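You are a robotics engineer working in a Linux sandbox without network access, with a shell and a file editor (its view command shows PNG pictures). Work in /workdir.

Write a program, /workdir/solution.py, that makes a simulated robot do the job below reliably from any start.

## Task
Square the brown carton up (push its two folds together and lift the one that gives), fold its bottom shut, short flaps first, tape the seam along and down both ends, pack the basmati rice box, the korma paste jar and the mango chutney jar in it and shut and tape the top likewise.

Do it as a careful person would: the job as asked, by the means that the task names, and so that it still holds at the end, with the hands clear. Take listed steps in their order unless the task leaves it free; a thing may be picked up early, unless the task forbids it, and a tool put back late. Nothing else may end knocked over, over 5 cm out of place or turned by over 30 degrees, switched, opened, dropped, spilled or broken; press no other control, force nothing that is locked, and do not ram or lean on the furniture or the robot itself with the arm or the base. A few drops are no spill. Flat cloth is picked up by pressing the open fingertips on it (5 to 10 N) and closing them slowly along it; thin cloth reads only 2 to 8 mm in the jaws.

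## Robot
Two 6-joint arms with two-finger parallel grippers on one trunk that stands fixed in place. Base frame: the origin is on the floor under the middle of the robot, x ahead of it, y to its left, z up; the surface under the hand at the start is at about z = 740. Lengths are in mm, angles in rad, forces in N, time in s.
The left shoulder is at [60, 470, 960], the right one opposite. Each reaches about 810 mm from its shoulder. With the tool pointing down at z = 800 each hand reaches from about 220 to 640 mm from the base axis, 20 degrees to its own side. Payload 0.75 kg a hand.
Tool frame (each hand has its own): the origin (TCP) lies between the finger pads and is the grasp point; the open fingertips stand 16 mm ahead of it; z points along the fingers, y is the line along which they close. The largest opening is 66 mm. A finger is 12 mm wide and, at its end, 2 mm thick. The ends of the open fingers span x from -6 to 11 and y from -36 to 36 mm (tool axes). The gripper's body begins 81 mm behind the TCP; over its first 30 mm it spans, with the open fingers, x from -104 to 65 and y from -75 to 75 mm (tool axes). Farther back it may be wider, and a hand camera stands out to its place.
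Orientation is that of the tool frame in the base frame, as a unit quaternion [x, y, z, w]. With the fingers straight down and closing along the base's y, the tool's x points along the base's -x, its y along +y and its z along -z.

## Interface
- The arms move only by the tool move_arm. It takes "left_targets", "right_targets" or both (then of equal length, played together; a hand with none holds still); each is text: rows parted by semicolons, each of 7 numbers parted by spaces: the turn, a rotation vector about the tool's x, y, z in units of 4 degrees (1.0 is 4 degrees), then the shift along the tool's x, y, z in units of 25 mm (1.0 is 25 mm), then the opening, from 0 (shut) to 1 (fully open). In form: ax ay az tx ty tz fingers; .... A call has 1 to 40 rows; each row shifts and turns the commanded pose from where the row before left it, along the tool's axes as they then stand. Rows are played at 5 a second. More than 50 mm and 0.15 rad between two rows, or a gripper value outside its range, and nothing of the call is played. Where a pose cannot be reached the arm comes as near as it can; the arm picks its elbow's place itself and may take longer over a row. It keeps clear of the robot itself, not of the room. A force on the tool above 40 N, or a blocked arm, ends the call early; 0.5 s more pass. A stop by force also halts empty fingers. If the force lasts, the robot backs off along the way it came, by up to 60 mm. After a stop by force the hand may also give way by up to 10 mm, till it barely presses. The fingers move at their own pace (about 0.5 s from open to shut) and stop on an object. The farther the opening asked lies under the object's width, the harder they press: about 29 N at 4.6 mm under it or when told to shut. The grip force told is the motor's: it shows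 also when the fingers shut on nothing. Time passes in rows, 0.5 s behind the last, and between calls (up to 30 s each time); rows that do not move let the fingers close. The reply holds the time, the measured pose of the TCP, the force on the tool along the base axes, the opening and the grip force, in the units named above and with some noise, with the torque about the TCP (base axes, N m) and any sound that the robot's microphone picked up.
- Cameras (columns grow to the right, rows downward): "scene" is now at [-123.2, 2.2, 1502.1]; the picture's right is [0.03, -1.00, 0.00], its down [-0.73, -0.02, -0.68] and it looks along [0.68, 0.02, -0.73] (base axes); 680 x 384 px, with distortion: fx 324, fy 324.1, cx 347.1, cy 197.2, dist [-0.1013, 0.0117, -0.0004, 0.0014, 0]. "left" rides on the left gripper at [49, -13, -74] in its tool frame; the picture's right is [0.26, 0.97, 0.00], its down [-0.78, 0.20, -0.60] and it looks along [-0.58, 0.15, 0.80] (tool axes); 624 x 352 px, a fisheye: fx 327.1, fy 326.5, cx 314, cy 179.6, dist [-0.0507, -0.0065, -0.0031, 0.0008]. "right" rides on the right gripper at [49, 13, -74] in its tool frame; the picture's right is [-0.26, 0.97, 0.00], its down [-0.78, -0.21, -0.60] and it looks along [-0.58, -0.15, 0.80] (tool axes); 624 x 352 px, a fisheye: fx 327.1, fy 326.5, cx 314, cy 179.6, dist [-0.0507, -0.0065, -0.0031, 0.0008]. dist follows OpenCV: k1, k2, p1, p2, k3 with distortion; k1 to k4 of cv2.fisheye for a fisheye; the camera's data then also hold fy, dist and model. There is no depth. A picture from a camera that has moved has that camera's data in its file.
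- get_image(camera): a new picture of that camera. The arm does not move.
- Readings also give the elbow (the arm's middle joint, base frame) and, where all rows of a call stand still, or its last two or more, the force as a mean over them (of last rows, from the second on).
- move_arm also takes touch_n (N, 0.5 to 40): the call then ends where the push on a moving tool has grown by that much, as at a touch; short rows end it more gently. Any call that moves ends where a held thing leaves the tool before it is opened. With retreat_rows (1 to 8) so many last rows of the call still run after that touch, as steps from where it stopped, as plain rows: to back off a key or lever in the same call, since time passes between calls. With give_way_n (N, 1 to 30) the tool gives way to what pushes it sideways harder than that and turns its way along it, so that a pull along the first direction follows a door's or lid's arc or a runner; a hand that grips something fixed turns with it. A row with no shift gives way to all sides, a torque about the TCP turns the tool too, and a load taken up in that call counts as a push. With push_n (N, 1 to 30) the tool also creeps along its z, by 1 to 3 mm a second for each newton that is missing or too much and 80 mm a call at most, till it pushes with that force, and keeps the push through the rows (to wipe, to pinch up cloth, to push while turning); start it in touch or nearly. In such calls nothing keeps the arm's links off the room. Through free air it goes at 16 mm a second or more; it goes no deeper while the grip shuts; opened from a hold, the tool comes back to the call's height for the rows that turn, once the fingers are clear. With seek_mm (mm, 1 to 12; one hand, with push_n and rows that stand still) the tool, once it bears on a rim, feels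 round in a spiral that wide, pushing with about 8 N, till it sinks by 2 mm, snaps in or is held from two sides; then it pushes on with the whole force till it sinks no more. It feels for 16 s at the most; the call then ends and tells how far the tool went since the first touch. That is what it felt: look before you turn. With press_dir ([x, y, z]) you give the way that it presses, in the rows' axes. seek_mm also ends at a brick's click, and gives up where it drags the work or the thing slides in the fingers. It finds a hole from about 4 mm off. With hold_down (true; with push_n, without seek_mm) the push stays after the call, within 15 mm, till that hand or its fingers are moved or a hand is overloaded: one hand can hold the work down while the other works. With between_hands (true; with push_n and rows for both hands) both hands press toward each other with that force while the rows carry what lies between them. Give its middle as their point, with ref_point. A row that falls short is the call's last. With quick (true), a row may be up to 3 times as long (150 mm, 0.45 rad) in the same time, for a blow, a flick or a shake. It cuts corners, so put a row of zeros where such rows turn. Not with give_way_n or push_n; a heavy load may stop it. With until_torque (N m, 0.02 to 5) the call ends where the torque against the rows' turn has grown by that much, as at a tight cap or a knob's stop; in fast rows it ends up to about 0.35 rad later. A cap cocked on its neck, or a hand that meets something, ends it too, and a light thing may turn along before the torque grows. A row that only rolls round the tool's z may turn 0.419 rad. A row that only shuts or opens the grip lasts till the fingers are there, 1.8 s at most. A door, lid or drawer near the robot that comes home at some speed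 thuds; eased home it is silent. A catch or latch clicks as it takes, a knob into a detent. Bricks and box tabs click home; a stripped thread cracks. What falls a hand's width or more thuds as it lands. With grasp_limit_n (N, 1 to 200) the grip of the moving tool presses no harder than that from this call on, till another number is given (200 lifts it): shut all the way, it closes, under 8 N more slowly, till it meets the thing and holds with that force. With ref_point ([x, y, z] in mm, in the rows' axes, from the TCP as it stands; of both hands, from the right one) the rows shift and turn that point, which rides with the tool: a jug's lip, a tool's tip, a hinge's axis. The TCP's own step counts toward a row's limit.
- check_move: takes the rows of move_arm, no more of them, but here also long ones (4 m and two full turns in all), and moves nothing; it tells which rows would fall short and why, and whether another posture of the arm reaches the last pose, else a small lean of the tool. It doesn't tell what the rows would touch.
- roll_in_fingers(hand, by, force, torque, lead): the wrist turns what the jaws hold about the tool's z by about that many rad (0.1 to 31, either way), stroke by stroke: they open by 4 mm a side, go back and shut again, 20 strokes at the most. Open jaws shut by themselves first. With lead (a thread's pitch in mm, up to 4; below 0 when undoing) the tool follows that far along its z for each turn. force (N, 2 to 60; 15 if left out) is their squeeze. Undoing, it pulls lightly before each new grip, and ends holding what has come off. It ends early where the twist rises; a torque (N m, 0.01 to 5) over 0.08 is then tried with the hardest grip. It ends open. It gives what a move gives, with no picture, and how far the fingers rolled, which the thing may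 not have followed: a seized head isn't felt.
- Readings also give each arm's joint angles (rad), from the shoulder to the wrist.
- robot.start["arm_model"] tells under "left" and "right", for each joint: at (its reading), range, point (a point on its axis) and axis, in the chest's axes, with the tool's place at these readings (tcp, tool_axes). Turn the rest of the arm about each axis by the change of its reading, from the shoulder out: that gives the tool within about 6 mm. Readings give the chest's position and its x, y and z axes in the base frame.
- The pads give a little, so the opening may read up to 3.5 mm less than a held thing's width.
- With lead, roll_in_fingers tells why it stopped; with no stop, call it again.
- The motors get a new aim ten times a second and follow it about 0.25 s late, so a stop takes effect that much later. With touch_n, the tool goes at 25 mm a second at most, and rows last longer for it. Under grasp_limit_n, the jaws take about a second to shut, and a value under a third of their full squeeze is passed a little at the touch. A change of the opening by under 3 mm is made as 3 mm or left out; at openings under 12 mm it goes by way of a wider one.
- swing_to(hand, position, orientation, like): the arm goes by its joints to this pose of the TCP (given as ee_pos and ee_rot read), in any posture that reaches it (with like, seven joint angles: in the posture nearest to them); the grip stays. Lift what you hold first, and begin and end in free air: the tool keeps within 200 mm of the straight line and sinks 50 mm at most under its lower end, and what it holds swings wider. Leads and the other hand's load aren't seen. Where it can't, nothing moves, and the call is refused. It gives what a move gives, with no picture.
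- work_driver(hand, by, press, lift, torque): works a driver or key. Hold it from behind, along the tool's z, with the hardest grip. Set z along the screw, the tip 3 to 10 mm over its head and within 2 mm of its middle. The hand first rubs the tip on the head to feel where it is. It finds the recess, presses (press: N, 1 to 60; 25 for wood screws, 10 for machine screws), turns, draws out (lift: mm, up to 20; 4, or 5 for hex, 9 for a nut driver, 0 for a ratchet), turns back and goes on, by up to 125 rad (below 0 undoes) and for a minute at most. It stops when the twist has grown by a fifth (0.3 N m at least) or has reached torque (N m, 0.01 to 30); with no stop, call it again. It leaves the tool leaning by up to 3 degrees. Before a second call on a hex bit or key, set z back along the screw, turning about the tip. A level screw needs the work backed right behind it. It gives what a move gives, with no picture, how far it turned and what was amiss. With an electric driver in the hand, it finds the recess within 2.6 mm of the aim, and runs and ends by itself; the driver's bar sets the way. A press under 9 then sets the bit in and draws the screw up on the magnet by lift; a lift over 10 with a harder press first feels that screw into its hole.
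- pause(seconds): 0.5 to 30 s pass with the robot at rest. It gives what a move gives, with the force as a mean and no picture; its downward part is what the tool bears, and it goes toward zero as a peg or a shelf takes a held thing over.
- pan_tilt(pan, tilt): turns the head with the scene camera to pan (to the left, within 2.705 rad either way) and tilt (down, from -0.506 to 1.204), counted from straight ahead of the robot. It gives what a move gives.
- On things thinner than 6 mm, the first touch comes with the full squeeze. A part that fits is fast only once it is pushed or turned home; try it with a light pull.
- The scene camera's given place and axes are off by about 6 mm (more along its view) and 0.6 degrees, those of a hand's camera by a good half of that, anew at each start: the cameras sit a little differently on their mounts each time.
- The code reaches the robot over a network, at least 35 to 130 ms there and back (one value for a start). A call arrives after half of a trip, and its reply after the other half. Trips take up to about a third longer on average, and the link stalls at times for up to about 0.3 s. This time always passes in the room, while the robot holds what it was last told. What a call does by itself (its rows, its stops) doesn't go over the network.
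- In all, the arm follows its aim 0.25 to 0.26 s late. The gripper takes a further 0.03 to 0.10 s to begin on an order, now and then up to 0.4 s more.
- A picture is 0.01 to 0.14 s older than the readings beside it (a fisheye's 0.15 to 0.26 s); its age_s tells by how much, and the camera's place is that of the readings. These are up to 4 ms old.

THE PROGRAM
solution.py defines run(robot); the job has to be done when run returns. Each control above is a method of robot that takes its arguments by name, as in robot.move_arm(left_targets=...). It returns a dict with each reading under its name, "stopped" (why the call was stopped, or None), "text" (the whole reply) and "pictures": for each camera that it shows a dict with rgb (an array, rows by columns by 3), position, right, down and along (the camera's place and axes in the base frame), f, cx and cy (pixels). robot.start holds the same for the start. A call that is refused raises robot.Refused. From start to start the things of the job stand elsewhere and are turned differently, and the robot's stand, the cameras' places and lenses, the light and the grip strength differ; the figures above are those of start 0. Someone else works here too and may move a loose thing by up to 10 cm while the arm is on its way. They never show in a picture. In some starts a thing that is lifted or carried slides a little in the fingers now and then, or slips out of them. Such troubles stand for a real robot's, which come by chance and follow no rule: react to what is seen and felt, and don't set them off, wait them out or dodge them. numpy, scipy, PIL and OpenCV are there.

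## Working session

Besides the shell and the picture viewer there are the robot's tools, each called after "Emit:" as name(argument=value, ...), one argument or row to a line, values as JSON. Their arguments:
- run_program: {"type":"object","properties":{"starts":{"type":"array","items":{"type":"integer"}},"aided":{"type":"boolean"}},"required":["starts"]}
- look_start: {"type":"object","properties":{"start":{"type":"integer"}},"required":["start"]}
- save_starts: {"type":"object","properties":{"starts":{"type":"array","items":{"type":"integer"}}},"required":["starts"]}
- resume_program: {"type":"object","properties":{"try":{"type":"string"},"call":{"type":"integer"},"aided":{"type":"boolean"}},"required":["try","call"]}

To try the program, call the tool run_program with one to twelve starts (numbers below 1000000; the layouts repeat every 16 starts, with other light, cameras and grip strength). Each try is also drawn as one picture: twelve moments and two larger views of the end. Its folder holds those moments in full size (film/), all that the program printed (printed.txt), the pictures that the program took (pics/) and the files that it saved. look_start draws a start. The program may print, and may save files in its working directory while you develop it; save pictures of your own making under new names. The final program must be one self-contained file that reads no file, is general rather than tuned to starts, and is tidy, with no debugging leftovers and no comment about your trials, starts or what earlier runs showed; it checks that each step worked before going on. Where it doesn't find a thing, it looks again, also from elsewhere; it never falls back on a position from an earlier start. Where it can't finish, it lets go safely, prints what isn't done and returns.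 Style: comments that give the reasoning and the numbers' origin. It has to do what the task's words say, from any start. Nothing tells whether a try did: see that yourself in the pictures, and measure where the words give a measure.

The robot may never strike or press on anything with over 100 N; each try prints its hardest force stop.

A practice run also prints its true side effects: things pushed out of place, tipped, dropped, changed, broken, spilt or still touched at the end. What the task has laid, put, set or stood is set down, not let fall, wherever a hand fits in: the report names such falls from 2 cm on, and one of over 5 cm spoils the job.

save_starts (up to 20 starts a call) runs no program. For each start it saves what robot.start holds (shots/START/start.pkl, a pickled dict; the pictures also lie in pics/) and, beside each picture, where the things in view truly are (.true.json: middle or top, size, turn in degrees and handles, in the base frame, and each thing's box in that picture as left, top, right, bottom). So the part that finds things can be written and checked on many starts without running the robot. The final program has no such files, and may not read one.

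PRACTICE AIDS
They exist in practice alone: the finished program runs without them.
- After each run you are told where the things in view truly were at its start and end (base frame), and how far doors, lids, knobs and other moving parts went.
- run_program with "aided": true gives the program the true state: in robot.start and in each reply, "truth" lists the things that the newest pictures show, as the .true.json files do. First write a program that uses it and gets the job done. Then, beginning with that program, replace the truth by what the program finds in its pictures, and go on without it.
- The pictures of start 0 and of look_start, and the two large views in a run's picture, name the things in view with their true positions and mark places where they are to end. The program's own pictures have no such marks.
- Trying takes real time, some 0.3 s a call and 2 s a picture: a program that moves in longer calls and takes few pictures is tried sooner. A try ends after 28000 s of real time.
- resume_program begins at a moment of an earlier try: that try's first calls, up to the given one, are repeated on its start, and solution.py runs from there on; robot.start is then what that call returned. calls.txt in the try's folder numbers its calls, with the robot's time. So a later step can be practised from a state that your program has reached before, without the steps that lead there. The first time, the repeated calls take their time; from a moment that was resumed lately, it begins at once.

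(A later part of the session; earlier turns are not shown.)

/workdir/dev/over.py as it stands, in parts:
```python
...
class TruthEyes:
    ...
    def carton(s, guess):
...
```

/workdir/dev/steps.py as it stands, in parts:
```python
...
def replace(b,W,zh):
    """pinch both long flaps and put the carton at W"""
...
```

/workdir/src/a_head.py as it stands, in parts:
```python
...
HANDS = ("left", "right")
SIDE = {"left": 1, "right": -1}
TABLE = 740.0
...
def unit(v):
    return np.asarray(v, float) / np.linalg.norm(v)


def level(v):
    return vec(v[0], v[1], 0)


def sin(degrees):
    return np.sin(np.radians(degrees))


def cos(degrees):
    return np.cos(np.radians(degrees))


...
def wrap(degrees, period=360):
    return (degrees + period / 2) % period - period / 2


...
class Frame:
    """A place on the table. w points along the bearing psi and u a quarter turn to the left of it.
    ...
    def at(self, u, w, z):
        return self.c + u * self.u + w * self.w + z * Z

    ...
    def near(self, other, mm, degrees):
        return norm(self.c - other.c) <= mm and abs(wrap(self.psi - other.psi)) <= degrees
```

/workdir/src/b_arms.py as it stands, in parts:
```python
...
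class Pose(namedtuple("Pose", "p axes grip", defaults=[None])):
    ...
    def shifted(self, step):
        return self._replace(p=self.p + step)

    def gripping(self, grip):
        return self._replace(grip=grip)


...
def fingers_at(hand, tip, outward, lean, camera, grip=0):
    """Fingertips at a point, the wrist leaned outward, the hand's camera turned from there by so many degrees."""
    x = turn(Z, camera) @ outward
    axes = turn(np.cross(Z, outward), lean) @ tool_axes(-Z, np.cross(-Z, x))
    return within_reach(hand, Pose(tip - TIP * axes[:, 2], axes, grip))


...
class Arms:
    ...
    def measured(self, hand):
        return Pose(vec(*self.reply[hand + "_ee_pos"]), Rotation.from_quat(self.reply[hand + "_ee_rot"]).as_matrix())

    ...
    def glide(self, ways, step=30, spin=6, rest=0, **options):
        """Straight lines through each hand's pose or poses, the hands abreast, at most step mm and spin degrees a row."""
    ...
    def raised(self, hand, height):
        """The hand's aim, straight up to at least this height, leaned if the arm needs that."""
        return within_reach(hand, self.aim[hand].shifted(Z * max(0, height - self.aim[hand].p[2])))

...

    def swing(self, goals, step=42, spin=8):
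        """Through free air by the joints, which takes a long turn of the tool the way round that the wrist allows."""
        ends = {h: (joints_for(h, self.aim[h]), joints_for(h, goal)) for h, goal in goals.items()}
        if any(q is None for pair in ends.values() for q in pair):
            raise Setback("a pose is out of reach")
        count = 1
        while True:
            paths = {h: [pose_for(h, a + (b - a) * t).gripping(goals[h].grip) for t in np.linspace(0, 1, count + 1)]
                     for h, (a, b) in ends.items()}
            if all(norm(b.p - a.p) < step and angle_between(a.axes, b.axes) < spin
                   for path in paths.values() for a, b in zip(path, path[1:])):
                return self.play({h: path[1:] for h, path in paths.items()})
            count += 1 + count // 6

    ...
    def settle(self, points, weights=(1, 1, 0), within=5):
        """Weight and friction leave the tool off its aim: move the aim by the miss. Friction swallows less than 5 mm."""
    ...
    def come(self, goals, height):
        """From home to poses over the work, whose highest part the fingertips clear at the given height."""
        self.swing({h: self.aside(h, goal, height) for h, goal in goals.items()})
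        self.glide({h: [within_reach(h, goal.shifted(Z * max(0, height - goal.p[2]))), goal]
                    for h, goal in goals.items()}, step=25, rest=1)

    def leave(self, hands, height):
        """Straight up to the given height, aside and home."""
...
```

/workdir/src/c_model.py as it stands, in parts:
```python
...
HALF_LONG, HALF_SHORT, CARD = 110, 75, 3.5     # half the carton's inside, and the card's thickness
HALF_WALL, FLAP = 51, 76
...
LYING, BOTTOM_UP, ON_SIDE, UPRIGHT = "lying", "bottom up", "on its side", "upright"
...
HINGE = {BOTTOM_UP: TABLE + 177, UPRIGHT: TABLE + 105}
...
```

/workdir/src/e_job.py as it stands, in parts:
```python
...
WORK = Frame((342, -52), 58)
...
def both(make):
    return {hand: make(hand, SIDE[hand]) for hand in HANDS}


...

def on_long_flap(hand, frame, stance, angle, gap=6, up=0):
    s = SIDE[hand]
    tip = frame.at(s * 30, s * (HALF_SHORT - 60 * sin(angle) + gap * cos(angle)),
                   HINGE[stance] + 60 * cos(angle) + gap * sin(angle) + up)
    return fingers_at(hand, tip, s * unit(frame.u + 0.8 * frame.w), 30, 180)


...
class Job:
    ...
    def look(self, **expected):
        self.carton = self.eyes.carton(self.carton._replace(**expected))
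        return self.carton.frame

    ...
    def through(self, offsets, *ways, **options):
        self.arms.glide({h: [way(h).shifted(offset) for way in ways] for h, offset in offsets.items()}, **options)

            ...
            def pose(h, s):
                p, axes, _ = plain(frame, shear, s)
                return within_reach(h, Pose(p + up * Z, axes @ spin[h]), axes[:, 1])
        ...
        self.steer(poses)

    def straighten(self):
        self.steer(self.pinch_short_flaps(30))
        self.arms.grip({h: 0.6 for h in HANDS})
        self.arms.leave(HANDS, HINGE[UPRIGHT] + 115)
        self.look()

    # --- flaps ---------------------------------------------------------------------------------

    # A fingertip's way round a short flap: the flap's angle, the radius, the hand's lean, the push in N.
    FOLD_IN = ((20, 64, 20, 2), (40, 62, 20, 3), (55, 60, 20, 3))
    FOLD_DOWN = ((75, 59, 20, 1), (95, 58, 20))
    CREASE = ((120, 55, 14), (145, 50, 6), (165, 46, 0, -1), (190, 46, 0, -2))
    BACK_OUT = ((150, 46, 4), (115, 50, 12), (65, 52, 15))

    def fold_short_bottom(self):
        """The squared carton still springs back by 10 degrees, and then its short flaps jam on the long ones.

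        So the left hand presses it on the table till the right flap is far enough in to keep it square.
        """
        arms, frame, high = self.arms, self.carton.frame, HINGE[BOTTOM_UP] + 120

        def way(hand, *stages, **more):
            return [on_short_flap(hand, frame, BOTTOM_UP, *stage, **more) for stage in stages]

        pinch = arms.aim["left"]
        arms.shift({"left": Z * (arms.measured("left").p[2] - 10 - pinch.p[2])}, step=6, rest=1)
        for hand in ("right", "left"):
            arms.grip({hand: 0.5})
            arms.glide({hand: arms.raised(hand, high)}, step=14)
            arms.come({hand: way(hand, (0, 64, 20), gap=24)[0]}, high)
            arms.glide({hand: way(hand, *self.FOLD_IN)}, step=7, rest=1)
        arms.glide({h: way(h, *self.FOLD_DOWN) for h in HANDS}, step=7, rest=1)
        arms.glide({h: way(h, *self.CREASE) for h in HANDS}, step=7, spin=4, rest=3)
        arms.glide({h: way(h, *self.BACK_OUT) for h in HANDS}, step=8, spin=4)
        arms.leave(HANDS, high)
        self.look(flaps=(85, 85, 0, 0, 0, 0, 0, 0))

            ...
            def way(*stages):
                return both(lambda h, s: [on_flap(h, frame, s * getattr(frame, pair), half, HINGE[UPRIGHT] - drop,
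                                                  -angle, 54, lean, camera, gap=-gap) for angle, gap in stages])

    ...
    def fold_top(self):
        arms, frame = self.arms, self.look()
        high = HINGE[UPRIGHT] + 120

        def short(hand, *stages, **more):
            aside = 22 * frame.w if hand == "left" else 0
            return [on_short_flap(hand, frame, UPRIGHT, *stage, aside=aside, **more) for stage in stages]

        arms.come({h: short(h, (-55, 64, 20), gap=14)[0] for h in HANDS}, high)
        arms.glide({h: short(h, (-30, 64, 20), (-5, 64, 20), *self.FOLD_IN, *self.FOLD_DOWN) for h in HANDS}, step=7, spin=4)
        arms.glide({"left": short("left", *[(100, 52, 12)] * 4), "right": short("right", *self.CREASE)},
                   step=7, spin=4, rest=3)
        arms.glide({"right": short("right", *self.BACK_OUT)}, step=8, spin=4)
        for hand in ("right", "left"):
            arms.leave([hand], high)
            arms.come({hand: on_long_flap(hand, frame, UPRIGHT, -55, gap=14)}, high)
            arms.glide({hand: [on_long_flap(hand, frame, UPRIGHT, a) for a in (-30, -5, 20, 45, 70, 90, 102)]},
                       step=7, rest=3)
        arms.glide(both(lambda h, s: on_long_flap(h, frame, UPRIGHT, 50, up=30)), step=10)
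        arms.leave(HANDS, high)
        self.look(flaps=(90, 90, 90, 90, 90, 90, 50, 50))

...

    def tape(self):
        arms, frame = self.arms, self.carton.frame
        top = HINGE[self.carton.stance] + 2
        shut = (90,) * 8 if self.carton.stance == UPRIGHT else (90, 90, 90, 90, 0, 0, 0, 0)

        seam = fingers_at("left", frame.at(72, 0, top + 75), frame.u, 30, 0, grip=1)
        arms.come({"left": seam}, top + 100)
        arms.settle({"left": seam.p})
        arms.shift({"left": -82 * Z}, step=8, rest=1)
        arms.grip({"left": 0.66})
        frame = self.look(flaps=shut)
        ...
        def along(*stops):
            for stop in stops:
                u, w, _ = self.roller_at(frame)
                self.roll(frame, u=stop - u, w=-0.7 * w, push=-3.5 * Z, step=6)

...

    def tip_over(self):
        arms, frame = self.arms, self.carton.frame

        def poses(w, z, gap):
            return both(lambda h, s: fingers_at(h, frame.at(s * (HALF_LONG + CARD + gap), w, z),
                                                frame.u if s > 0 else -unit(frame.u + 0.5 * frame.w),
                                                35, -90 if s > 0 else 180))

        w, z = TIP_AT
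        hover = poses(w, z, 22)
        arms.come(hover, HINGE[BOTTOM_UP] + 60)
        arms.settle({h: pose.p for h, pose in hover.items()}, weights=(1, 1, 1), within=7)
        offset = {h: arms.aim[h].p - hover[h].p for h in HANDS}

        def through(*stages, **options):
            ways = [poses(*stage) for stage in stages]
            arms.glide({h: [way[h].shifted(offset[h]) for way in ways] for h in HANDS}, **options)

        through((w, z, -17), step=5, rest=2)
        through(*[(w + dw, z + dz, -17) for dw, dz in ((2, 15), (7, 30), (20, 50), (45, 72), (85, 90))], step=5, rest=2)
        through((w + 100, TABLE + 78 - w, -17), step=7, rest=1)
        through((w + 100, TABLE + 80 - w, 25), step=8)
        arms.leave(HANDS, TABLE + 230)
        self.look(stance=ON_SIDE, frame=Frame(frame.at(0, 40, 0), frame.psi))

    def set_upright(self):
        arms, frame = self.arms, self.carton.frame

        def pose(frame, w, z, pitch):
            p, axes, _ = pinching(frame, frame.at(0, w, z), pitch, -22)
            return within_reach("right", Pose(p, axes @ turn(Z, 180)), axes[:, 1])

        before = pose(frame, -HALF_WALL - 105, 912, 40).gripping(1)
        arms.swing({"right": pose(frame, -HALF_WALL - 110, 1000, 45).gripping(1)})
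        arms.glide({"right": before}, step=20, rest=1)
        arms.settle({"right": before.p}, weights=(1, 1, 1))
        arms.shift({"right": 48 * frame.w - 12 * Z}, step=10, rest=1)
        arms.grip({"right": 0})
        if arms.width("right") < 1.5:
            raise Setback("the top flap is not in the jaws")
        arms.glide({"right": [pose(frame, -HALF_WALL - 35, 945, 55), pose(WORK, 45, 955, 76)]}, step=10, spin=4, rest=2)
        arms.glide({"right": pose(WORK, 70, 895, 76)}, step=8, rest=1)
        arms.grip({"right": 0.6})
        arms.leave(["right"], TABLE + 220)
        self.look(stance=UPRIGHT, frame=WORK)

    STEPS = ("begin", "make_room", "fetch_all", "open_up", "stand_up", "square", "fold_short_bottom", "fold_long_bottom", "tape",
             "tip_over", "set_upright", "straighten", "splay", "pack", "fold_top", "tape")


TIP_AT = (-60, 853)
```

```bash
cd /workdir && for d in runs/08[2-9]_* runs/09[0-2]_*; do echo $d $(stat -c '%y' $d/solution.py | cut -c12-19) $(stat -c '%y' $d/log.txt | cut -c12-19) $(stat -c '%y' $d/film.png | cut -c12-19) $(grep -h '^== ' $d/log.txt | tail -1); done; cat work/dry2.py
```

```text
runs/082_start0 08:17:53 08:17:53 00:00:00
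runs/082_start14 08:17:54 08:17:54 00:00:00
runs/082_start3 08:17:53 08:17:54 00:00:00
runs/082_start6 08:17:54 08:17:54 00:00:00
runs/083_start10 08:36:35 08:37:31 00:00:00 == 1 make_room @12 t=16 real 20
runs/083_start2 08:36:35 08:37:34 00:00:00 == 1 make_room @12 t=16 real 19
runs/084_start10 08:38:49 08:39:46 00:00:00 == 1 make_room @12 t=16 real 17
runs/085_start10 08:42:09 08:44:40 00:00:00 == 2 open_up @52 t=70 real 121
runs/085_start2 08:42:09 08:44:15 00:00:00 == 1 make_room @12 t=16 real 20
runs/086_start10 08:49:04 08:50:55 00:00:00 == 2 open_up @37 t=48 real 75
runs/086_start2 08:49:02 08:53:03 00:00:00 == 3 stand_up @84 t=143 real 234
runs/087_start10 08:55:32 08:56:57 00:00:00 == 2 open_up @37 t=48 real 69
runs/088_start10 09:01:22 09:02:02 00:00:00 == 2 open_up @37 t=48 real 0
runs/089_start10 09:04:06 09:09:57 00:00:00 == done @ 178 real 350
runs/090_start2 09:15:35 09:29:52 00:00:00 == done @ 322 real 857
runs/091_start2 09:32:13 09:37:37 00:00:00 == 3 open_up @101 t=150 real 73
runs/092_start2 09:42:48 09:47:40 00:00:00 == done @ 201 real 291
"""kinematic dry run of the built solution.py: no physics, the eyes see what is expected"""
import sys,pickle,glob,json,os,numpy as np
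os.makedirs('/tmp/dry',exist_ok=True); os.chdir('/tmp/dry')
exec(open('/workdir/solution.py').read())
def dry(n):
    start=pickle.load(open(f'/workdir/shots/{n}/start.pkl','rb'))
    for f in glob.glob(f'/workdir/shots/{n}/pics/*.true.json'):
        for t in json.load(open(f))['things']: TRUTH[_short(t['name'])]=t; FRESH.add(_short(t['name']))
    class R: pass
    r=R(); r.start=start
    Arms.call=lambda s,c,**k:dict(stopped=None,text='')
    Arms.measured=lambda s,h:s.aim[h]._replace(grip=None) if hasattr(s,'aim') else HOME[h]
    Arms.set_down=lambda s,H:s.shift({h:Z*(z-4-s.aim[h].p[2]) for h,z in H.items()})
    Arms.width=lambda s,h:45 if h=='left' else 22
    job=Job(r); e=job.eyes=TruthEyes(job.arms); flat=true_carton(TRUTH,FRESH); t=TRUTH['inside']; flat=Carton(LYING,Frame(vec(*t['top'])+45*heading(t['yaw']+90),t['yaw']+90),2,(0,)*8)
    e.flat_carton=lambda:flat; e.carton=lambda g:g; e.good_under_hand=lambda n,g:g; e.roller=lambda g:g
    e.gun=lambda:Frame(flat.frame.c+vec(5,-410,0),10); g0=e.goods(); e.goods=lambda:dict(g0)
    pk=job.parking
    def parking(nm,room):
        r=g0[nm]=pk(nm,room); out.append(f'{nm[0]}{r.p[:2]}{r.yaw}'); return r
    job.parking=parking; out=[]
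    for s in Job.STEPS:
        try: getattr(job,s)()
        except (Setback,GiveUp) as x:
            tb=[l for l in traceback.format_exc().splitlines() if 'line' in l and 'File' in l]; print(n,s,x,[l.split('line ')[1] for l in tb[1:]])
            job.arms.aim={h:HOME[h].gripping(0) for h in HANDS}
    print(n,*out)
for n in (map(int,sys.argv[1:]) if sys.argv[1:] else range(16)): TRUTH.clear(); FRESH.clear(); dry(n)
```

```bash
cd /workdir && python3 - <<'E'
import re
s=open('src/e_job.py').read()
s=s.replace('''        through(*[(w + dw, z + dz, -17) for dw, dz in ((2, 15), (7, 30), (20, 50), (45, 72), (85, 90))], step=5, rest=2)
        through((w + 100, TABLE + 78 - w, -17), step=7, rest=1)
        through((w + 100, TABLE + 80 - w, 25), step=8)
        arms.leave(HANDS, TABLE + 230)
        self.look(stance=ON_SIDE, frame=Frame(frame.at(0, 40, 0), frame.psi))
''','''        through(*[(w + dw, z + dz, -17) for dw, dz in ((2, 15), (7, 30), (20, 50), (45, 72), (75, 85))], step=5, rest=2)
        frame = WORK
        through((10, TABLE + 105 - w, -17), (10, TABLE + 78 - w, -17), step=7, spin=2, rest=1)
        through((10, TABLE + 80 - w, 25), step=8)
        arms.leave(HANDS, TABLE + 230)
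        self.look(stance=ON_SIDE, frame=Frame(frame.at(0, 30, 0), frame.psi))
''')
s=s.replace('''        arms.glide({"right": [pose(frame, -HALF_WALL - 35, 945, 55), pose(WORK, 45, 955, 76)]}, step=10, spin=4, rest=2)
        arms.glide({"right": pose(WORK, 70, 895, 76)}, step=8, rest=1)
        arms.grip({"right": 0.6})
''','''        arms.glide({"right": [pose(frame, -HALF_WALL - 50, 950, 58), pose(frame, -HALF_WALL - 15, 1005, 80),
                              pose(WORK, -45, 1015, 88)]}, step=10, spin=4, rest=2)
        arms.glide({"right": [pose(WORK, w, z, pitch) for w, z, pitch in
                              ((-35, 980, 88), (16, 960, 88), (55, 930, 85), (77, 903, 82))]}, step=8, rest=1)
        arms.let_go({"right": 0.6})
''')
s=s.replace('''        arms.grip({h: 0.6 for h in HANDS})
        self.arms.leave''','''XX''')
s=s.replace("self.arms.grip({h: 0.6 for h in HANDS})","self.arms.let_go({h: 0.7 for h in HANDS})")
s=s.replace('''        for hand in ("right", "left"):
            arms.grip({hand: 0.5})
            arms.glide({hand: arms.raised(hand, high)}, step=14)
            arms.come({hand: way(hand, (0, 64, 20), gap=24)[0]}, high)
''','''        # Once it is let go, the right flap's spring pushes the light carton some 25 mm toward the left hand.
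        for hand, gap in (("right", 24), ("left", 48)):
            arms.let_go({hand: 0.6})
            arms.glide({hand: arms.raised(hand, high)}, step=14)
            arms.come({hand: way(hand, (0, 64, 20), gap=gap)[0]}, high)
''')
s=s.replace("tip = frame.at(s * 30, s * (HALF_SHORT","tip = frame.at(s * 18, s * (HALF_SHORT")
open('src/e_job.py','w').write(s)
s=open('src/b_arms.py').read()
s=s.replace('''    def swing(self, goals''','''    def let_go(self, openings):
        """Takes the sideways strain out of the arms first, or they would spring off and take a light thing along."""
        self.glide({h: [self.aim[h].shifted(level(self.measured(h).p - self.aim[h].p)).gripping(grip)
                        for grip in (self.aim[h].grip, opening)] for h, opening in openings.items()}, rest=3)

    def swing(self, goals''')
open('src/b_arms.py','w').write(s)
E
./bld && python3 work/dry2.py 2 | grep -v 'star\|span'; ./bld from=099@235 loud=9:1,10:1,11:1,12:1,14:1
```

```text
2 open_up the flat carton does not open ['656, in open_up']
2 k[276. 188.]0 r[516. 180.]0 m[260. 276.]0
```

Emit:
resume_program(
  try="099_start2",
  call=235,
  aided=true,
)

```text
start 2: the program ran to its end; ended at 739 s after 137 calls; force stops 0; side effects: kit carton back top is still touched; kit gun is still touched; picture: runs/101_start2/film.png
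truly, at the start (base frame, mm): brown carton middle [401.0, -248.0, 742.0], turned -102.0 degrees; basmati rice box middle [400.0, 42.0, 773.0], turned 103.0 degrees; brown carton inside top [357.0, -239.0, 818.0], turned -102.0 degrees; korma paste jar middle [312.0, 194.0, 773.0], turned 125.0 degrees; mango chutney jar middle [545.0, 93.0, 773.0], turned -130.0 degrees; lid middle [312.0, 194.0, 802.0], turned 125.0 degrees; brown carton left bottom flap middle [325.0, -196.0, 748.0], turned to 0.0 degrees (shut 90.0, open 0.0); brown carton front bottom flap middle [314.0, -229.0, 742.0], turned to 0.0 degrees (shut 90.0, open 0.0); brown carton left wall middle [408.0, -214.0, 748.0], turned to 2.0 degrees (shut 90.0, open 0.0); gold star middle [395.0, 245.0, 777.0], turned -90.0 degrees; brown carton back bottom flap middle [282.0, -376.0, 751.0], turned to 0.0 degrees (shut 90.0, open 0.0); lid middle [545.0, 93.0, 802.0], turned -130.0 degrees; brown carton left top flap middle [491.0, -232.0, 748.0], turned to 0.0 degrees (shut 90.0, open 0.0); brown carton front top flap middle [487.0, -267.0, 742.0], turned to 0.0 degrees (shut 90.0, open 0.0); brown carton back wall middle [369.0, -395.0, 751.0], turned to 178.0 degrees (shut 90.0, open 0.0); wooden bead middle [330.0, 306.0, 752.0], turned 90.0 degrees
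truly, at the end (base frame, mm): brown carton middle [381.0, 52.0, 792.0], turned -23.0 degrees; basmati rice box middle [294.0, 13.0, 780.0], turned 65.0 degrees; mango chutney jar middle [369.0, 21.0, 776.0], turned -35.0 degrees; brown carton left top flap middle [283.0, 10.0, 839.0], turned to 90.0 degrees (shut 90.0, open 0.0); brown carton left wall middle [248.0, 25.0, 792.0], turned to 90.3 degrees (shut 90.0, open 0.0); red tape gun middle [585.0, -167.0, 970.0], turned 136.0 degrees; brown carton back top flap middle [335.0, -54.0, 843.0], turned to 90.3 degrees (shut 90.0, open 0.0); lid middle [369.0, 21.0, 806.0], turned -35.0 degrees; brown carton back wall middle [320.0, -89.0, 792.0], turned to 89.7 degrees (shut 90.0, open 0.0); brown carton front top flap middle [391.0, 73.0, 873.0], turned to -38.1 degrees (shut 90.0, open 0.0); brown carton right top flap middle [418.0, -47.0, 839.0], turned to 90.0 degrees (shut 90.0, open 0.0); brown carton right bottom flap middle [418.0, -47.0, 745.0], turned to 89.7 degrees (shut 90.0, open 0.0); brown carton right wall middle [453.0, -63.0, 792.0], turned to 90.3 degrees (shut 90.0, open 0.0); carton leaflet middle [668.0, -241.0, 873.0], turned -93.0 degrees; gold star middle [395.0, 245.0, 777.0], turned -90.0 degrees; wooden bead middle [330.0, 306.0, 752.0], turned 90.0 degrees
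truly, parts that move: brown carton left bottom flap turns from 90 (shut) to 0 (open) degrees: 0 at the start, 0 to 89.9 on the way, 89.7 at the end; brown carton front bottom flap turns from 90 (shut) to 0 (open) degrees: 0 at the start, 0 to 90.2 on the way, 90 at the end; brown carton left wall turns from 90 (shut) to 0 (open) degrees: 2 at the start, 2 to 90.4 on the way, 90.3 at the end; brown carton back bottom flap turns from 90 (shut) to 0 (open) degrees: 0 at the start, 0 to 90 on the way, 90 at the end; brown carton left top flap turns from 90 (shut) to 0 (open) degrees: 0 at the start, -71.6 to 100.5 on the way, 90 at the end; brown carton front top flap turns from 90 (shut) to 0 (open) degrees: 0 at the start, -76.6 to 8.5 on the way, -38.1 at the end; brown carton back wall turns from 90 (shut) to 0 (open) degrees: 178 at the start, 89.6 to 178 on the way, 89.7 at the end; brown carton right bottom flap turns from 90 (shut) to 0 (open) degrees: 89.9 at the start, 89.7 to 89.9 on the way, 89.7 at the end
```

```bash
cd /workdir && ./rr 200
```

```text
#### 101_start2
== 9 tip_over @235 t=433 real 1
  [236] l [139  62 968] e[ 0  6 -9] F[0 6 1] w0.0 | r [ 334 -244  973] e[-4 -3 -4] F[-7 -4  0] w0.0 | (315,-55) 67 t0 lw=90
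  [237] l [159 -52 862] e[-1  1 -5] F[ 0 -1  4] w0.0 | r [ 422 -172  864] e[ 0 -2 -2] F[2 0 4] w0.0 | (315,-55) 67 t0 lw=90
  [238] l [171 -66 858] e[-24   2  -8] F[-8 17  4] w0.0 | r [ 401 -174  853] e[ 14 -19 -13] F[18  1 -4] w0.0 | (312,-64) 68 t0 ftf=3 lw=90
  [239] l [206  -2 930] e[-19  -2 -21] F[ -5 -12  -4] w0.0 | r [ 435 -107  944] e[ 18 -21  -7] F[-6 -9 -1] w0.0 | (335,-35) 63 t8 lw=90
  [240] l [242  12 885] e[-15   0  -7] F[-6  2  4] w0.0 | r [ 453 -125  886] e[ 19 -23  -5] F[ 7 -4  4] w0.0 | (364,-36) 56 t6 lw=90
  [241] l [222  37 880] e[  0   2 -13] F[  3 -10  -4] w0.0 | r [ 464 -127  885] e[-5 -2 -8] F[-13  -5   0] w0.0 | (366,-22) 54 t0 lw=90
  [242] l [183 136 963] e[-1 -2 -7] F[ 3 -8  0] w0.0 | r [ 384 -196  956] e[ -2   0 -14] F[11  5  1] w0.0 | (366,-22) 54 t0 lw=90
  [243] l [ 299  470 1052] e[115 332  82] F[ 2  0 -5] w0.0 | 
  [244] r [ 302 -469 1056] e[ -84 -273   86] F[7 0 3] w0.0 | 
   [245] on its side [365.9 -22.6] psi 53.9 sh 90 flaps [90 90 90 90  2 -1  1  1] tilt 0 z 819 
== 10 set_upright @245 t=460 real 47
  [246] r [ 272 -156  999] e[ 1 -3 -1] F[1 0 4] w65.9 | (366,-22) 54 t0 lw=90
  [247] r [ 275 -149  909] e[ 1 -1 -3] F[1 2 3] w65.9 | (366,-22) 54 t0 lw=90
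  [248] r [ 301 -114  893] e[-2 -4 -7] F[-4 -5  2] w65.9 | (366,-22) 54 t0 lw=90
  [249] r [ 303 -109  901] e[1 1 1] F[-1 -2  6] w13.3 | (371,-16) 53 t0 ftf=-9 lw=90
  [250] r [ 325  -96 1009] e[ 7 -6 -6] F[-4 -6 -4] w3.2 | (340,-59) 55 t14 btf=2 ftf=-65 ltf=3 lw=90
  [251] r [381  11 900] e[-2 -2 -3] F[-10 -12   6] w2.5 | (333,-43) 58 t2 ftf=8 lw=89
  [252] r [379   9 888] e[ -1  -3 -15] F[9 9 2] w39.2 | (334,-42) 58 t0 ftf=-5 lw=89
  [253] r [318 -81 944] e[ -2   0 -16] F[ 9 10  0] w39.2 | (334,-42) 58 t0 ftf=-5 lw=89
  [254] r [ 302 -469 1056] e[ -18 -389   96] F[7 1 3] w39.2 | 
   [255] upright [333.9 -42.4] psi 57.9 sh 89 flaps [90 90 90 90  1 -1 -5  1] tilt 1 z 793 
== 11 straighten @255 t=484 real 90
  [256] l [199 124 950] e[-1  6 -4] F[-4  8 -1] w49.7 | r [ 346 -184  950] e[-4 -5 -4] F[-6 -6 -1] w49.3 | (333,-42) 58 t0 ftf=-5 lw=89
  [257] l [241  21 946] e[ 1  5 -8] F[-4 12 -4] w49.7 | r [ 424 -105  946] e[-3 -5 -8] F[-11 -10  -3] w49.3 | (334,-42) 58 t0 ftf=-5 lw=89
  [258] l [242  18 906] e[ 2  2 -4] F[ 0 -2  4] w49.7 | r [ 426 -102  906] e[-1 -2 -3] F[2 2 4] w49.3 | (334,-42) 58 t0 ftf=-5 lw=89
  [259] l [241  18 905] e[ 0  2 -4] F[0 2 6] w2.5 | r [ 428 -104  905] e[ 1 -3 -4] F[-7 -8  2] w2.5 | (333,-42) 58 t0 ftf=-5 ltf=4 lw=89 rtf=-2
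  [260] l [246  10 905] e[-3  4 -4] F[-6 14  4] w2.5 | r [ 434 -112  905] e[-1 -1 -4] F[-4 -6  2] w2.5 | (338,-49) 58 t0 ftf=-5 ltf=4 lw=89 rtf=-3
   [261] upright [338.  -49.3] psi 58.1 sh 89 flaps [90 90 90 90  4 -3 -5  1] tilt 0 z 792 
  [262] l [245  12 899] e[ -1   2 -10] F[ 2 -6  2] w46.4 | r [ 434 -113  902] e[-1 -1 -7] F[1 0 1] w46.4 | (338,-49) 58 t0 ftf=-5 lw=89
  [263] l [206 113 949] e[  1   1 -11] F[  4 -10   0] w46.4 | r [ 354 -187  950] e[ -1   1 -10] F[9 8 2] w46.4 | (338,-49) 58 t0 ftf=-5 lw=89
  [264] l [ 302  469 1056] e[ 97 357  96] F[ 6 -1  2] w46.4 | 
  [265] r [ 302 -469 1056] e[ -53 -281   96] F[6 0 2] w46.4 | 
   [266] upright [337.9 -49.4] psi 57.9 sh 89 flaps [90 90 90 90  1 -1 -5  1] tilt 1 z 793 
== 12 splay @266 t=502 real 114
  [267] l [212 109 959] e[-1  5 -6] F[-3  7 -1] w0.0 | r [ 341 -184  960] e[-3 -4 -6] F[-6 -5 -1] w0.0 | (338,-49) 58 t0 ftf=-5 lw=89
  [268] l [255   1 914] e[ 0 -1  4] F[ 0 -2 11] w0.0 | r [ 422 -103  912] e[ 1 -2  1] F[ 7  4 13] w0.0 | (338,-49) 58 t0 ftf=-5 lw=89
  [269] l [207  41 870] e[ 9  3 -2] F[ 6 -9  3] w0.0 | r [ 469 -131  870] e[-9  6 -3] F[-10  -5   5] w0.0 | (336,-45) 57 t0 ftf=-5 ltf=-72 lw=89 rtf=-69
  [270] l [237  15 906] e[-3  3 -6] F[-3 10  0] w0.0 | r [ 435 -113  892] e[ -2  -2 -20] F[15 12  0] w0.0 | (334,-46) 57 t0 ftf=-5 ltf=-36 lw=89 rtf=-34
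  [271] l [202 116 955] e[  2   1 -10] F[ 3 -9  0] w0.0 | r [ 356 -186  953] e[  0   1 -12] F[9 8 1] w0.0 | (334,-46) 57 t0 ftf=-5 ltf=-36 lw=89 rtf=-34
  [272] l [ 302  469 1056] e[102 355  91] F[7 0 2] w0.0 | 
  [273] r [ 302 -469 1056] e[ -55 -282   92] F[5 0 1] w0.0 | 
   [274] upright [333.8 -45.6] psi 57.0 sh 89 flaps [ 90  90  90  90 -36 -34  -5   1] tilt 1 z 793 
  [275] l [304 105 959] e[-4  5 -6] F[-5  7  0] w0.0 | r [ 238 -192  964] e[-2  0 -2] F[2 1 2] w0.0 | (334,-46) 57 t0 ftf=-5 ltf=-36 lw=89 rtf=-34
  [276] l [368   9 912] e[ 0  1 -2] F[ 2 -1  6] w0.0 | r [303 -94 922] e[4 5 8] F[ 1  2 14] w0.0 | (334,-46) 57 t0 btf=5 ftf=-11 ltf=-36 lw=89 rtf=-34
  [277] l [389  51 869] e[-18 -15   4] F[-3 -4 10] w0.0 | r [ 262 -156  868] e[1 2 2] F[2 2 8] w0.0 | (334,-44) 57 t0 btf=-81 ftf=-77 ltf=-36 lw=89 rtf=-34
  [278] l [378  26 907] e[ 0  2 -8] F[-10  12  -1] w0.0 | r [ 286 -119  909] e[-3 -4 -6] F[-4 -6  0] w0.0 | (334,-43) 57 t0 btf=-41 ftf=-38 ltf=-36 lw=89 rtf=-34
  [279] l [315 113 953] e[  0   0 -12] F[ 8 -8  0] w0.0 | r [ 228 -206  961] e[-1  2 -4] F[3 6 0] w0.0 | (334,-43) 57 t0 btf=-41 ftf=-38 ltf=-36 lw=89 rtf=-34
  [280] l [ 302  468 1056] e[-12 355  91] F[ 7 -1  2] w0.0 | 
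  [281] r [ 299 -469 1052] e[  70 -262   87] F[ 0  0 -5] w0.0 | 
   [282] upright [334.5 -42.9] psi 57.3 sh 89 flaps [ 90  90  90  90 -36 -34 -38 -41] tilt 1 z 793 
== 13 pack @282 t=544 real 173
   [283] upright [334.5 -42.9] psi 57.3 sh 89 flaps [ 90  90  90  90 -36 -34 -38 -41] tilt 1 z 793 
     rice box [510.0, 183.0, 773.0] -178.0 0 was [510. 183.]
   [301] upright [329.8 -41.1] psi 56.0 sh 89 flaps [ 90  90  90  90 -36 -34 -38 -41] tilt 1 z 793 
     korma jar [302.0, 217.0, 773.0] 122.0 0 was [302. 217.]
   [319] upright [329.8 -41.1] psi 56.0 sh 89 flaps [ 90  90  90  90 -36 -34 -38 -41] tilt 1 z 793 
     mango jar [261.0, 296.0, 773.0] -139.0 0 was [261. 296.]
== 14 fold_top @336 t=640 real 365
   [337] upright [329.8 -41.1] psi 56.0 sh 89 flaps [ 90  90  90  90 -36 -34 -38 -41] tilt 1 z 793 
  [338] l [161 180 964] e[ 1  1 -1] F[0 0 5] w0.0 | r [ 386 -212  960] e[-3 -5 -5] F[-8 -5 -1] w0.0 | (330,-41) 56 t0 btf=-41 ftf=-38 ltf=-36 lw=89 rtf=-34
  [339] l [196  78 879] e[ 0  2 -3] F[ 0 -1  4] w0.0 | r [ 475 -140  878] e[-1 -1 -3] F[3 2 4] w0.0 | (330,-41) 56 t0 btf=-41 ftf=-38 ltf=-36 lw=89 rtf=-34
  [340] l [292  11 853] e[-2  2 -4] F[-2  2  6] w0.0 | r [382 -79 855] e[ 4 -6 -2] F[ 2 -2  6] w0.0 | (330,-41) 56 t0 btf=-41 ftf=-38 ltf=94 lw=89 rtf=83
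  [341] l [293  13 849] e[ 2  2 -4] F[-2  6  2] w0.0 | r [400 -87 810] e[-29  22   0] F[-14  -3  10] w0.0 | (333,-42) 57 t0 ftf=-38 ltf=99 lw=89 rtf=147
  [342] r [383 -85 860] e[ -4  -5 -24] F[ 1  2 -6] w0.0 | (333,-42) 57 t0 btf=-41 ftf=-38 ltf=99 lw=89 rtf=83
  [343] r [ 313 -164  953] e[ -4   0 -12] F[8 7 0] w0.0 | (333,-42) 57 t0 btf=-41 ftf=-38 ltf=99 lw=89 rtf=82
  [344] r [ 302 -469 1057] e[ -15 -305   92] F[7 0 3] w0.0 | 
  [345] r [ 208 -261  960] e[-1 -3 -4] F[7 3 1] w0.0 | (333,-42) 57 t0 btf=-41 ftf=-38 ltf=99 lw=89 rtf=82
  [346] r [ 274 -173  882] e[ 1 -4  0] F[ 0 -7 11] w0.0 | (337,-29) 60 t0 btf=-61 ftf=-38 ltf=99 lw=89 rtf=82
  [347] r [338 -67 859] e[-1  4  7] F[-2  0 11] w0.0 | (346,-15) 68 t0 btf=77 ftf=-38 ltf=100 lw=90
  [348] l [243 110 952] e[  1   1 -13] F[ 6 -9  0] w0.0 | (346,-15) 68 t0 btf=78 ftf=-38
  [349] l [ 302  470 1056] e[ 60 361  91] F[ 8 -1  2] w0.0 | 
  [350] l [316 172 962] e[ 1  2 -2] F[0 0 3] w0.0 | (347,-15) 68 t0 btf=79 ftf=-38
  [351] l [384  83 882] e[-3 -3  0] F[ 1 -2  7] w0.0 | (347,-15) 68 t0 btf=79 ftf=-53
  [352] l [327  -6 859] e[6 4 7] F[-5 12 20] w0.0 | (349,-20) 67 t0 ftf=-44 lw=90
  [353] l [326   7 909] e[ -5   4 -23] F[ 0  0 -6] w0.0 | r [324 -88 914] e[ -4  -2 -19] F[ 0  2 -6] w0.0 | (349,-20) 67 t0 btf=49 ftf=-38 ltf=87 lw=90 rtf=86
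  [354] l [272 100 952] e[ -3   1 -13] F[ 7 -9  0] w0.0 | r [ 264 -176  958] e[-2  0 -7] F[6 7 0] w0.0 | (349,-20) 67 t0 btf=49 ftf=-38 ltf=87 lw=90 rtf=86
  [355] l [ 299  469 1052] e[ 24 370  87] F[ 1 -1 -4] w0.0 | 
  [356] r [ 299 -469 1052] e[  33 -293   87] F[ 0  1 -5] w0.0 | 
   no carton in truth {'gold star', 'red tape gun', 'basmati rice box', 'brown carton', 'red candle', 'red tree stand', 'mango chutney jar', 'white candle', 'wooden bead'}
== 15 tape @358 t=705 real 510
   [364] upright [350.5 -18.8] psi 66.8 sh 90 flaps [ 90  90  90  90  90  90 -38  90] tilt 0 z 792 
    arms.glide({"right": self.gun_pose(frame, -170, 0, top - 10, 25)}, step=12, rest=1)
<run_path>.Setback: the right arm cannot follow its way to [ 606. -128.  998.]
```

```bash
cd /workdir && python3 - <<'E'
s=open('src/e_job.py').read()
a=s.index('    def straighten(self):'); b=s.index('    # --- flaps')
s=s[:a]+s[b:]
s=s.replace('''def on_long_flap(hand, frame, stance, angle, gap=6, up=0):
    s = SIDE[hand]
    tip = frame.at(s * 18, s * (HALF_SHORT - 60 * sin(angle) + gap * cos(angle)),
                   HINGE[stance] + 60 * cos(angle) + gap * sin(angle) + up)
''','''def on_long_flap(hand, frame, stance, angle, radius=60, gap=6, up=0):
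    s = SIDE[hand]
    tip = frame.at(s * 18, s * (HALF_SHORT - radius * sin(angle) + gap * cos(angle)),
                   HINGE[stance] + radius * cos(angle) + gap * sin(angle) + up)
''')
s=s.replace('''arms.come({h: short(h, (-55, 64, 20), gap=14)[0] for h in HANDS}, high)
        arms.glide({h: short(h, (-30, 64, 20), (-5, 64, 20),''','''arms.come({h: short(h, (-60, 83, 20), gap=0)[0] for h in HANDS}, high)
        arms.glide({h: short(h, (-25, 64, 20), (-5, 64, 20),''')
s=s.replace('''on_long_flap(hand, frame, UPRIGHT, -55, gap=14)}, high)
            arms.glide({hand: [on_long_flap(hand, frame, UPRIGHT, a) for a in (-30, -5,''','''on_long_flap(hand, frame, UPRIGHT, -62, 86, gap=0)}, high)
            arms.glide({hand: [on_long_flap(hand, frame, UPRIGHT, a) for a in (-22, -5,''')
s=s.replace('short("left", *[(100, 52, 12)] * 4)','short("left", *[(112, 52, 12)] * 4)')
a=s.index('    def tip_over(self):'); b=s.index('    def set_upright')
s=s[:a]+'''    def take_by_the_ends(self, w, z):
        """Squeezes the end walls between two fingertips, 17 mm of overreach giving about 10 N.

        Gives a function that moves the fingertips through stages of frame, w, z and gap from the walls.
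        """
        arms, frame = self.arms, self.carton.frame

        def poses(frame, w, z, gap=-17):
            return both(lambda h, s: fingers_at(h, frame.at(s * (HALF_LONG + CARD + gap), w, z),
                                                frame.u if s > 0 else -unit(frame.u + 0.5 * frame.w),
                                                35, -90 if s > 0 else 180))

        hover = poses(frame, w, z, 22)
        arms.come(hover, HINGE[self.carton.stance] + 100)
        arms.settle({h: pose.p for h, pose in hover.items()}, weights=(1, 1, 1), within=7)
        offset = {h: arms.aim[h].p - hover[h].p for h in HANDS}

        def through(*stages, **options):
            ways = [poses(*stage) for stage in stages]
            arms.glide({h: [way[h].shifted(offset[h]) for way in ways] for h in HANDS}, **options)

        through((frame, w, z), step=5, rest=2)
        return through

    def slide_home(self):
        """Slides the carton back to its place when the work has pushed it off."""
        for _ in range(3):
            frame = self.carton.frame
            if frame.near(WORK, 14, 4):
                return
            z = HINGE[self.carton.stance] - 22
            through = self.take_by_the_ends(0, z)
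            # The arms trail a dragged load by some 6 mm and 2 degrees.
            beyond = Frame(WORK.c + 6 * unit(WORK.c - frame.c), WORK.psi + np.clip(wrap(WORK.psi - frame.psi), -2, 2))
            through((beyond, 0, z), step=6, spin=2, rest=1)
            through((WORK, 0, z, -5), (WORK, 0, z, 25), step=7)
            self.arms.leave(HANDS, HINGE[self.carton.stance] + 100)
            self.look(frame=WORK)

    def tip_over(self):
        frame, (w, z) = self.carton.frame, TIP_AT
        through = self.take_by_the_ends(w, z)
        through(*[(frame, w + dw, z + dz) for dw, dz in ((2, 15), (7, 30), (20, 50), (45, 72), (75, 85))], step=5, rest=2)
        through((WORK, 10, TABLE + 105 - w), (WORK, 10, TABLE + 78 - w), step=7, spin=2, rest=1)
        through((WORK, 10, TABLE + 80 - w, 25), step=8)
        self.arms.leave(HANDS, TABLE + 230)
        self.look(stance=ON_SIDE, frame=Frame(WORK.at(0, 35, 0), WORK.psi))

'''+s[b:]
s=s.replace('''"fold_long_bottom", "tape",
             "tip_over", "set_upright", "straighten", "splay", "pack", "fold_top", "tape")''','''"fold_long_bottom", "tape",
             "tip_over", "set_upright", "slide_home", "splay", "pack", "fold_top", "tape")''')
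s=s.replace('''    def tape(self):
        arms, frame''','''    def tape(self):
        self.slide_home()
        arms, frame''')
open('src/e_job.py','w').write(s)
E
./bld && python3 work/dry2.py 2 | grep -v 'star\|span'; ls runs/101_start2/state; ./bld from=101@336 loud=14:1,15:1
```

```text
2 open_up the flat carton does not open ['656, in open_up']
2 k[276. 188.]0 r[516. 180.]0 m[260. 276.]0
235.pkl
245.pkl
255.pkl
266.pkl
282.pkl
336.pkl
358.pkl
```

Emit:
resume_program(
  try="101_start2",
  call=336,
  aided=true,
)

```text
start 2: the program ran to its end; ended at 865 s after 98 calls; force stops 0; side effects: none; picture: runs/102_start2/film.png
truly, at the start (base frame, mm): brown carton middle [401.0, -248.0, 742.0], turned -102.0 degrees; basmati rice box middle [400.0, 42.0, 773.0], turned 103.0 degrees; brown carton inside top [357.0, -239.0, 818.0], turned -102.0 degrees; korma paste jar middle [312.0, 194.0, 773.0], turned 125.0 degrees; mango chutney jar middle [545.0, 93.0, 773.0], turned -130.0 degrees; lid middle [312.0, 194.0, 802.0], turned 125.0 degrees; brown carton left bottom flap middle [325.0, -196.0, 748.0], turned to 0.0 degrees (shut 90.0, open 0.0); brown carton front bottom flap middle [314.0, -229.0, 742.0], turned to 0.0 degrees (shut 90.0, open 0.0); brown carton left wall middle [408.0, -214.0, 748.0], turned to 2.0 degrees (shut 90.0, open 0.0); gold star middle [395.0, 245.0, 777.0], turned -90.0 degrees; brown carton back bottom flap middle [282.0, -376.0, 751.0], turned to 0.0 degrees (shut 90.0, open 0.0); lid middle [545.0, 93.0, 802.0], turned -130.0 degrees; brown carton left top flap middle [491.0, -232.0, 748.0], turned to 0.0 degrees (shut 90.0, open 0.0); brown carton front top flap middle [487.0, -267.0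, 742.0], turned to 0.0 degrees (shut 90.0, open 0.0); brown carton back wall middle [369.0, -395.0, 751.0], turned to 178.0 degrees (shut 90.0, open 0.0); wooden bead middle [330.0, 306.0, 752.0], turned 90.0 degrees
truly, at the end (base frame, mm): basmati rice box middle [292.0, -23.0, 780.0], turned 58.0 degrees; brown carton inside top [344.0, -62.0, 748.0], turned -31.0 degrees; korma paste jar middle [329.0, -87.0, 776.0], turned 47.0 degrees; mango chutney jar middle [367.0, -25.0, 776.0], turned -43.0 degrees; wooden bead middle [330.0, 430.0, 752.0], turned 90.0 degrees; wooden bead middle [330.0, 368.0, 752.0], turned 90.0 degrees; wooden bead middle [392.0, 399.0, 752.0], turned 90.0 degrees; red candle middle [482.0, 408.0, 773.0], turned 90.0 degrees; wooden bead middle [392.0, 337.0, 752.0], turned 90.0 degrees; wooden bead middle [330.0, 306.0, 752.0], turned 90.0 degrees; red tree stand middle [435.0, 610.0, 855.0], turned -90.0 degrees; white candle middle [482.0, 363.0, 773.0], turned 90.0 degrees; red candle middle [527.0, 408.0, 773.0], turned 90.0 degrees; white candle middle [482.0, 318.0, 773.0], turned 90.0 degrees; gold star middle [395.0, 245.0, 777.0], turned -90.0 degrees; red candle middle [527.0, 363.0, 773.0], turned 90.0 degrees
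truly, parts that move: brown carton left bottom flap turns from 90 (shut) to 0 (open) degrees: 0 at the start, 0 to 89.9 on the way, 89.7 at the end; brown carton front bottom flap turns from 90 (shut) to 0 (open) degrees: 0 at the start, 0 to 90.2 on the way, 90 at the end; brown carton left wall turns from 90 (shut) to 0 (open) degrees: 2 at the start, 2 to 90.3 on the way, 90.3 at the end; brown carton back bottom flap turns from 90 (shut) to 0 (open) degrees: 0 at the start, 0 to 90 on the way, 90 at the end; brown carton left top flap turns from 90 (shut) to 0 (open) degrees: 0 at the start, -71.6 to 108.9 on the way, 89.9 at the end; brown carton front top flap turns from 90 (shut) to 0 (open) degrees: 0 at the start, -76.6 to 90.3 on the way, 90 at the end; brown carton back wall turns from 90 (shut) to 0 (open) degrees: 178 at the start, 89.7 to 178 on the way, 89.7 at the end; brown carton right bottom flap turns from 90 (shut) to 0 (open) degrees: 89.9 at the start, 89.7 to 89.9 on the way, 89.7 at the end
```

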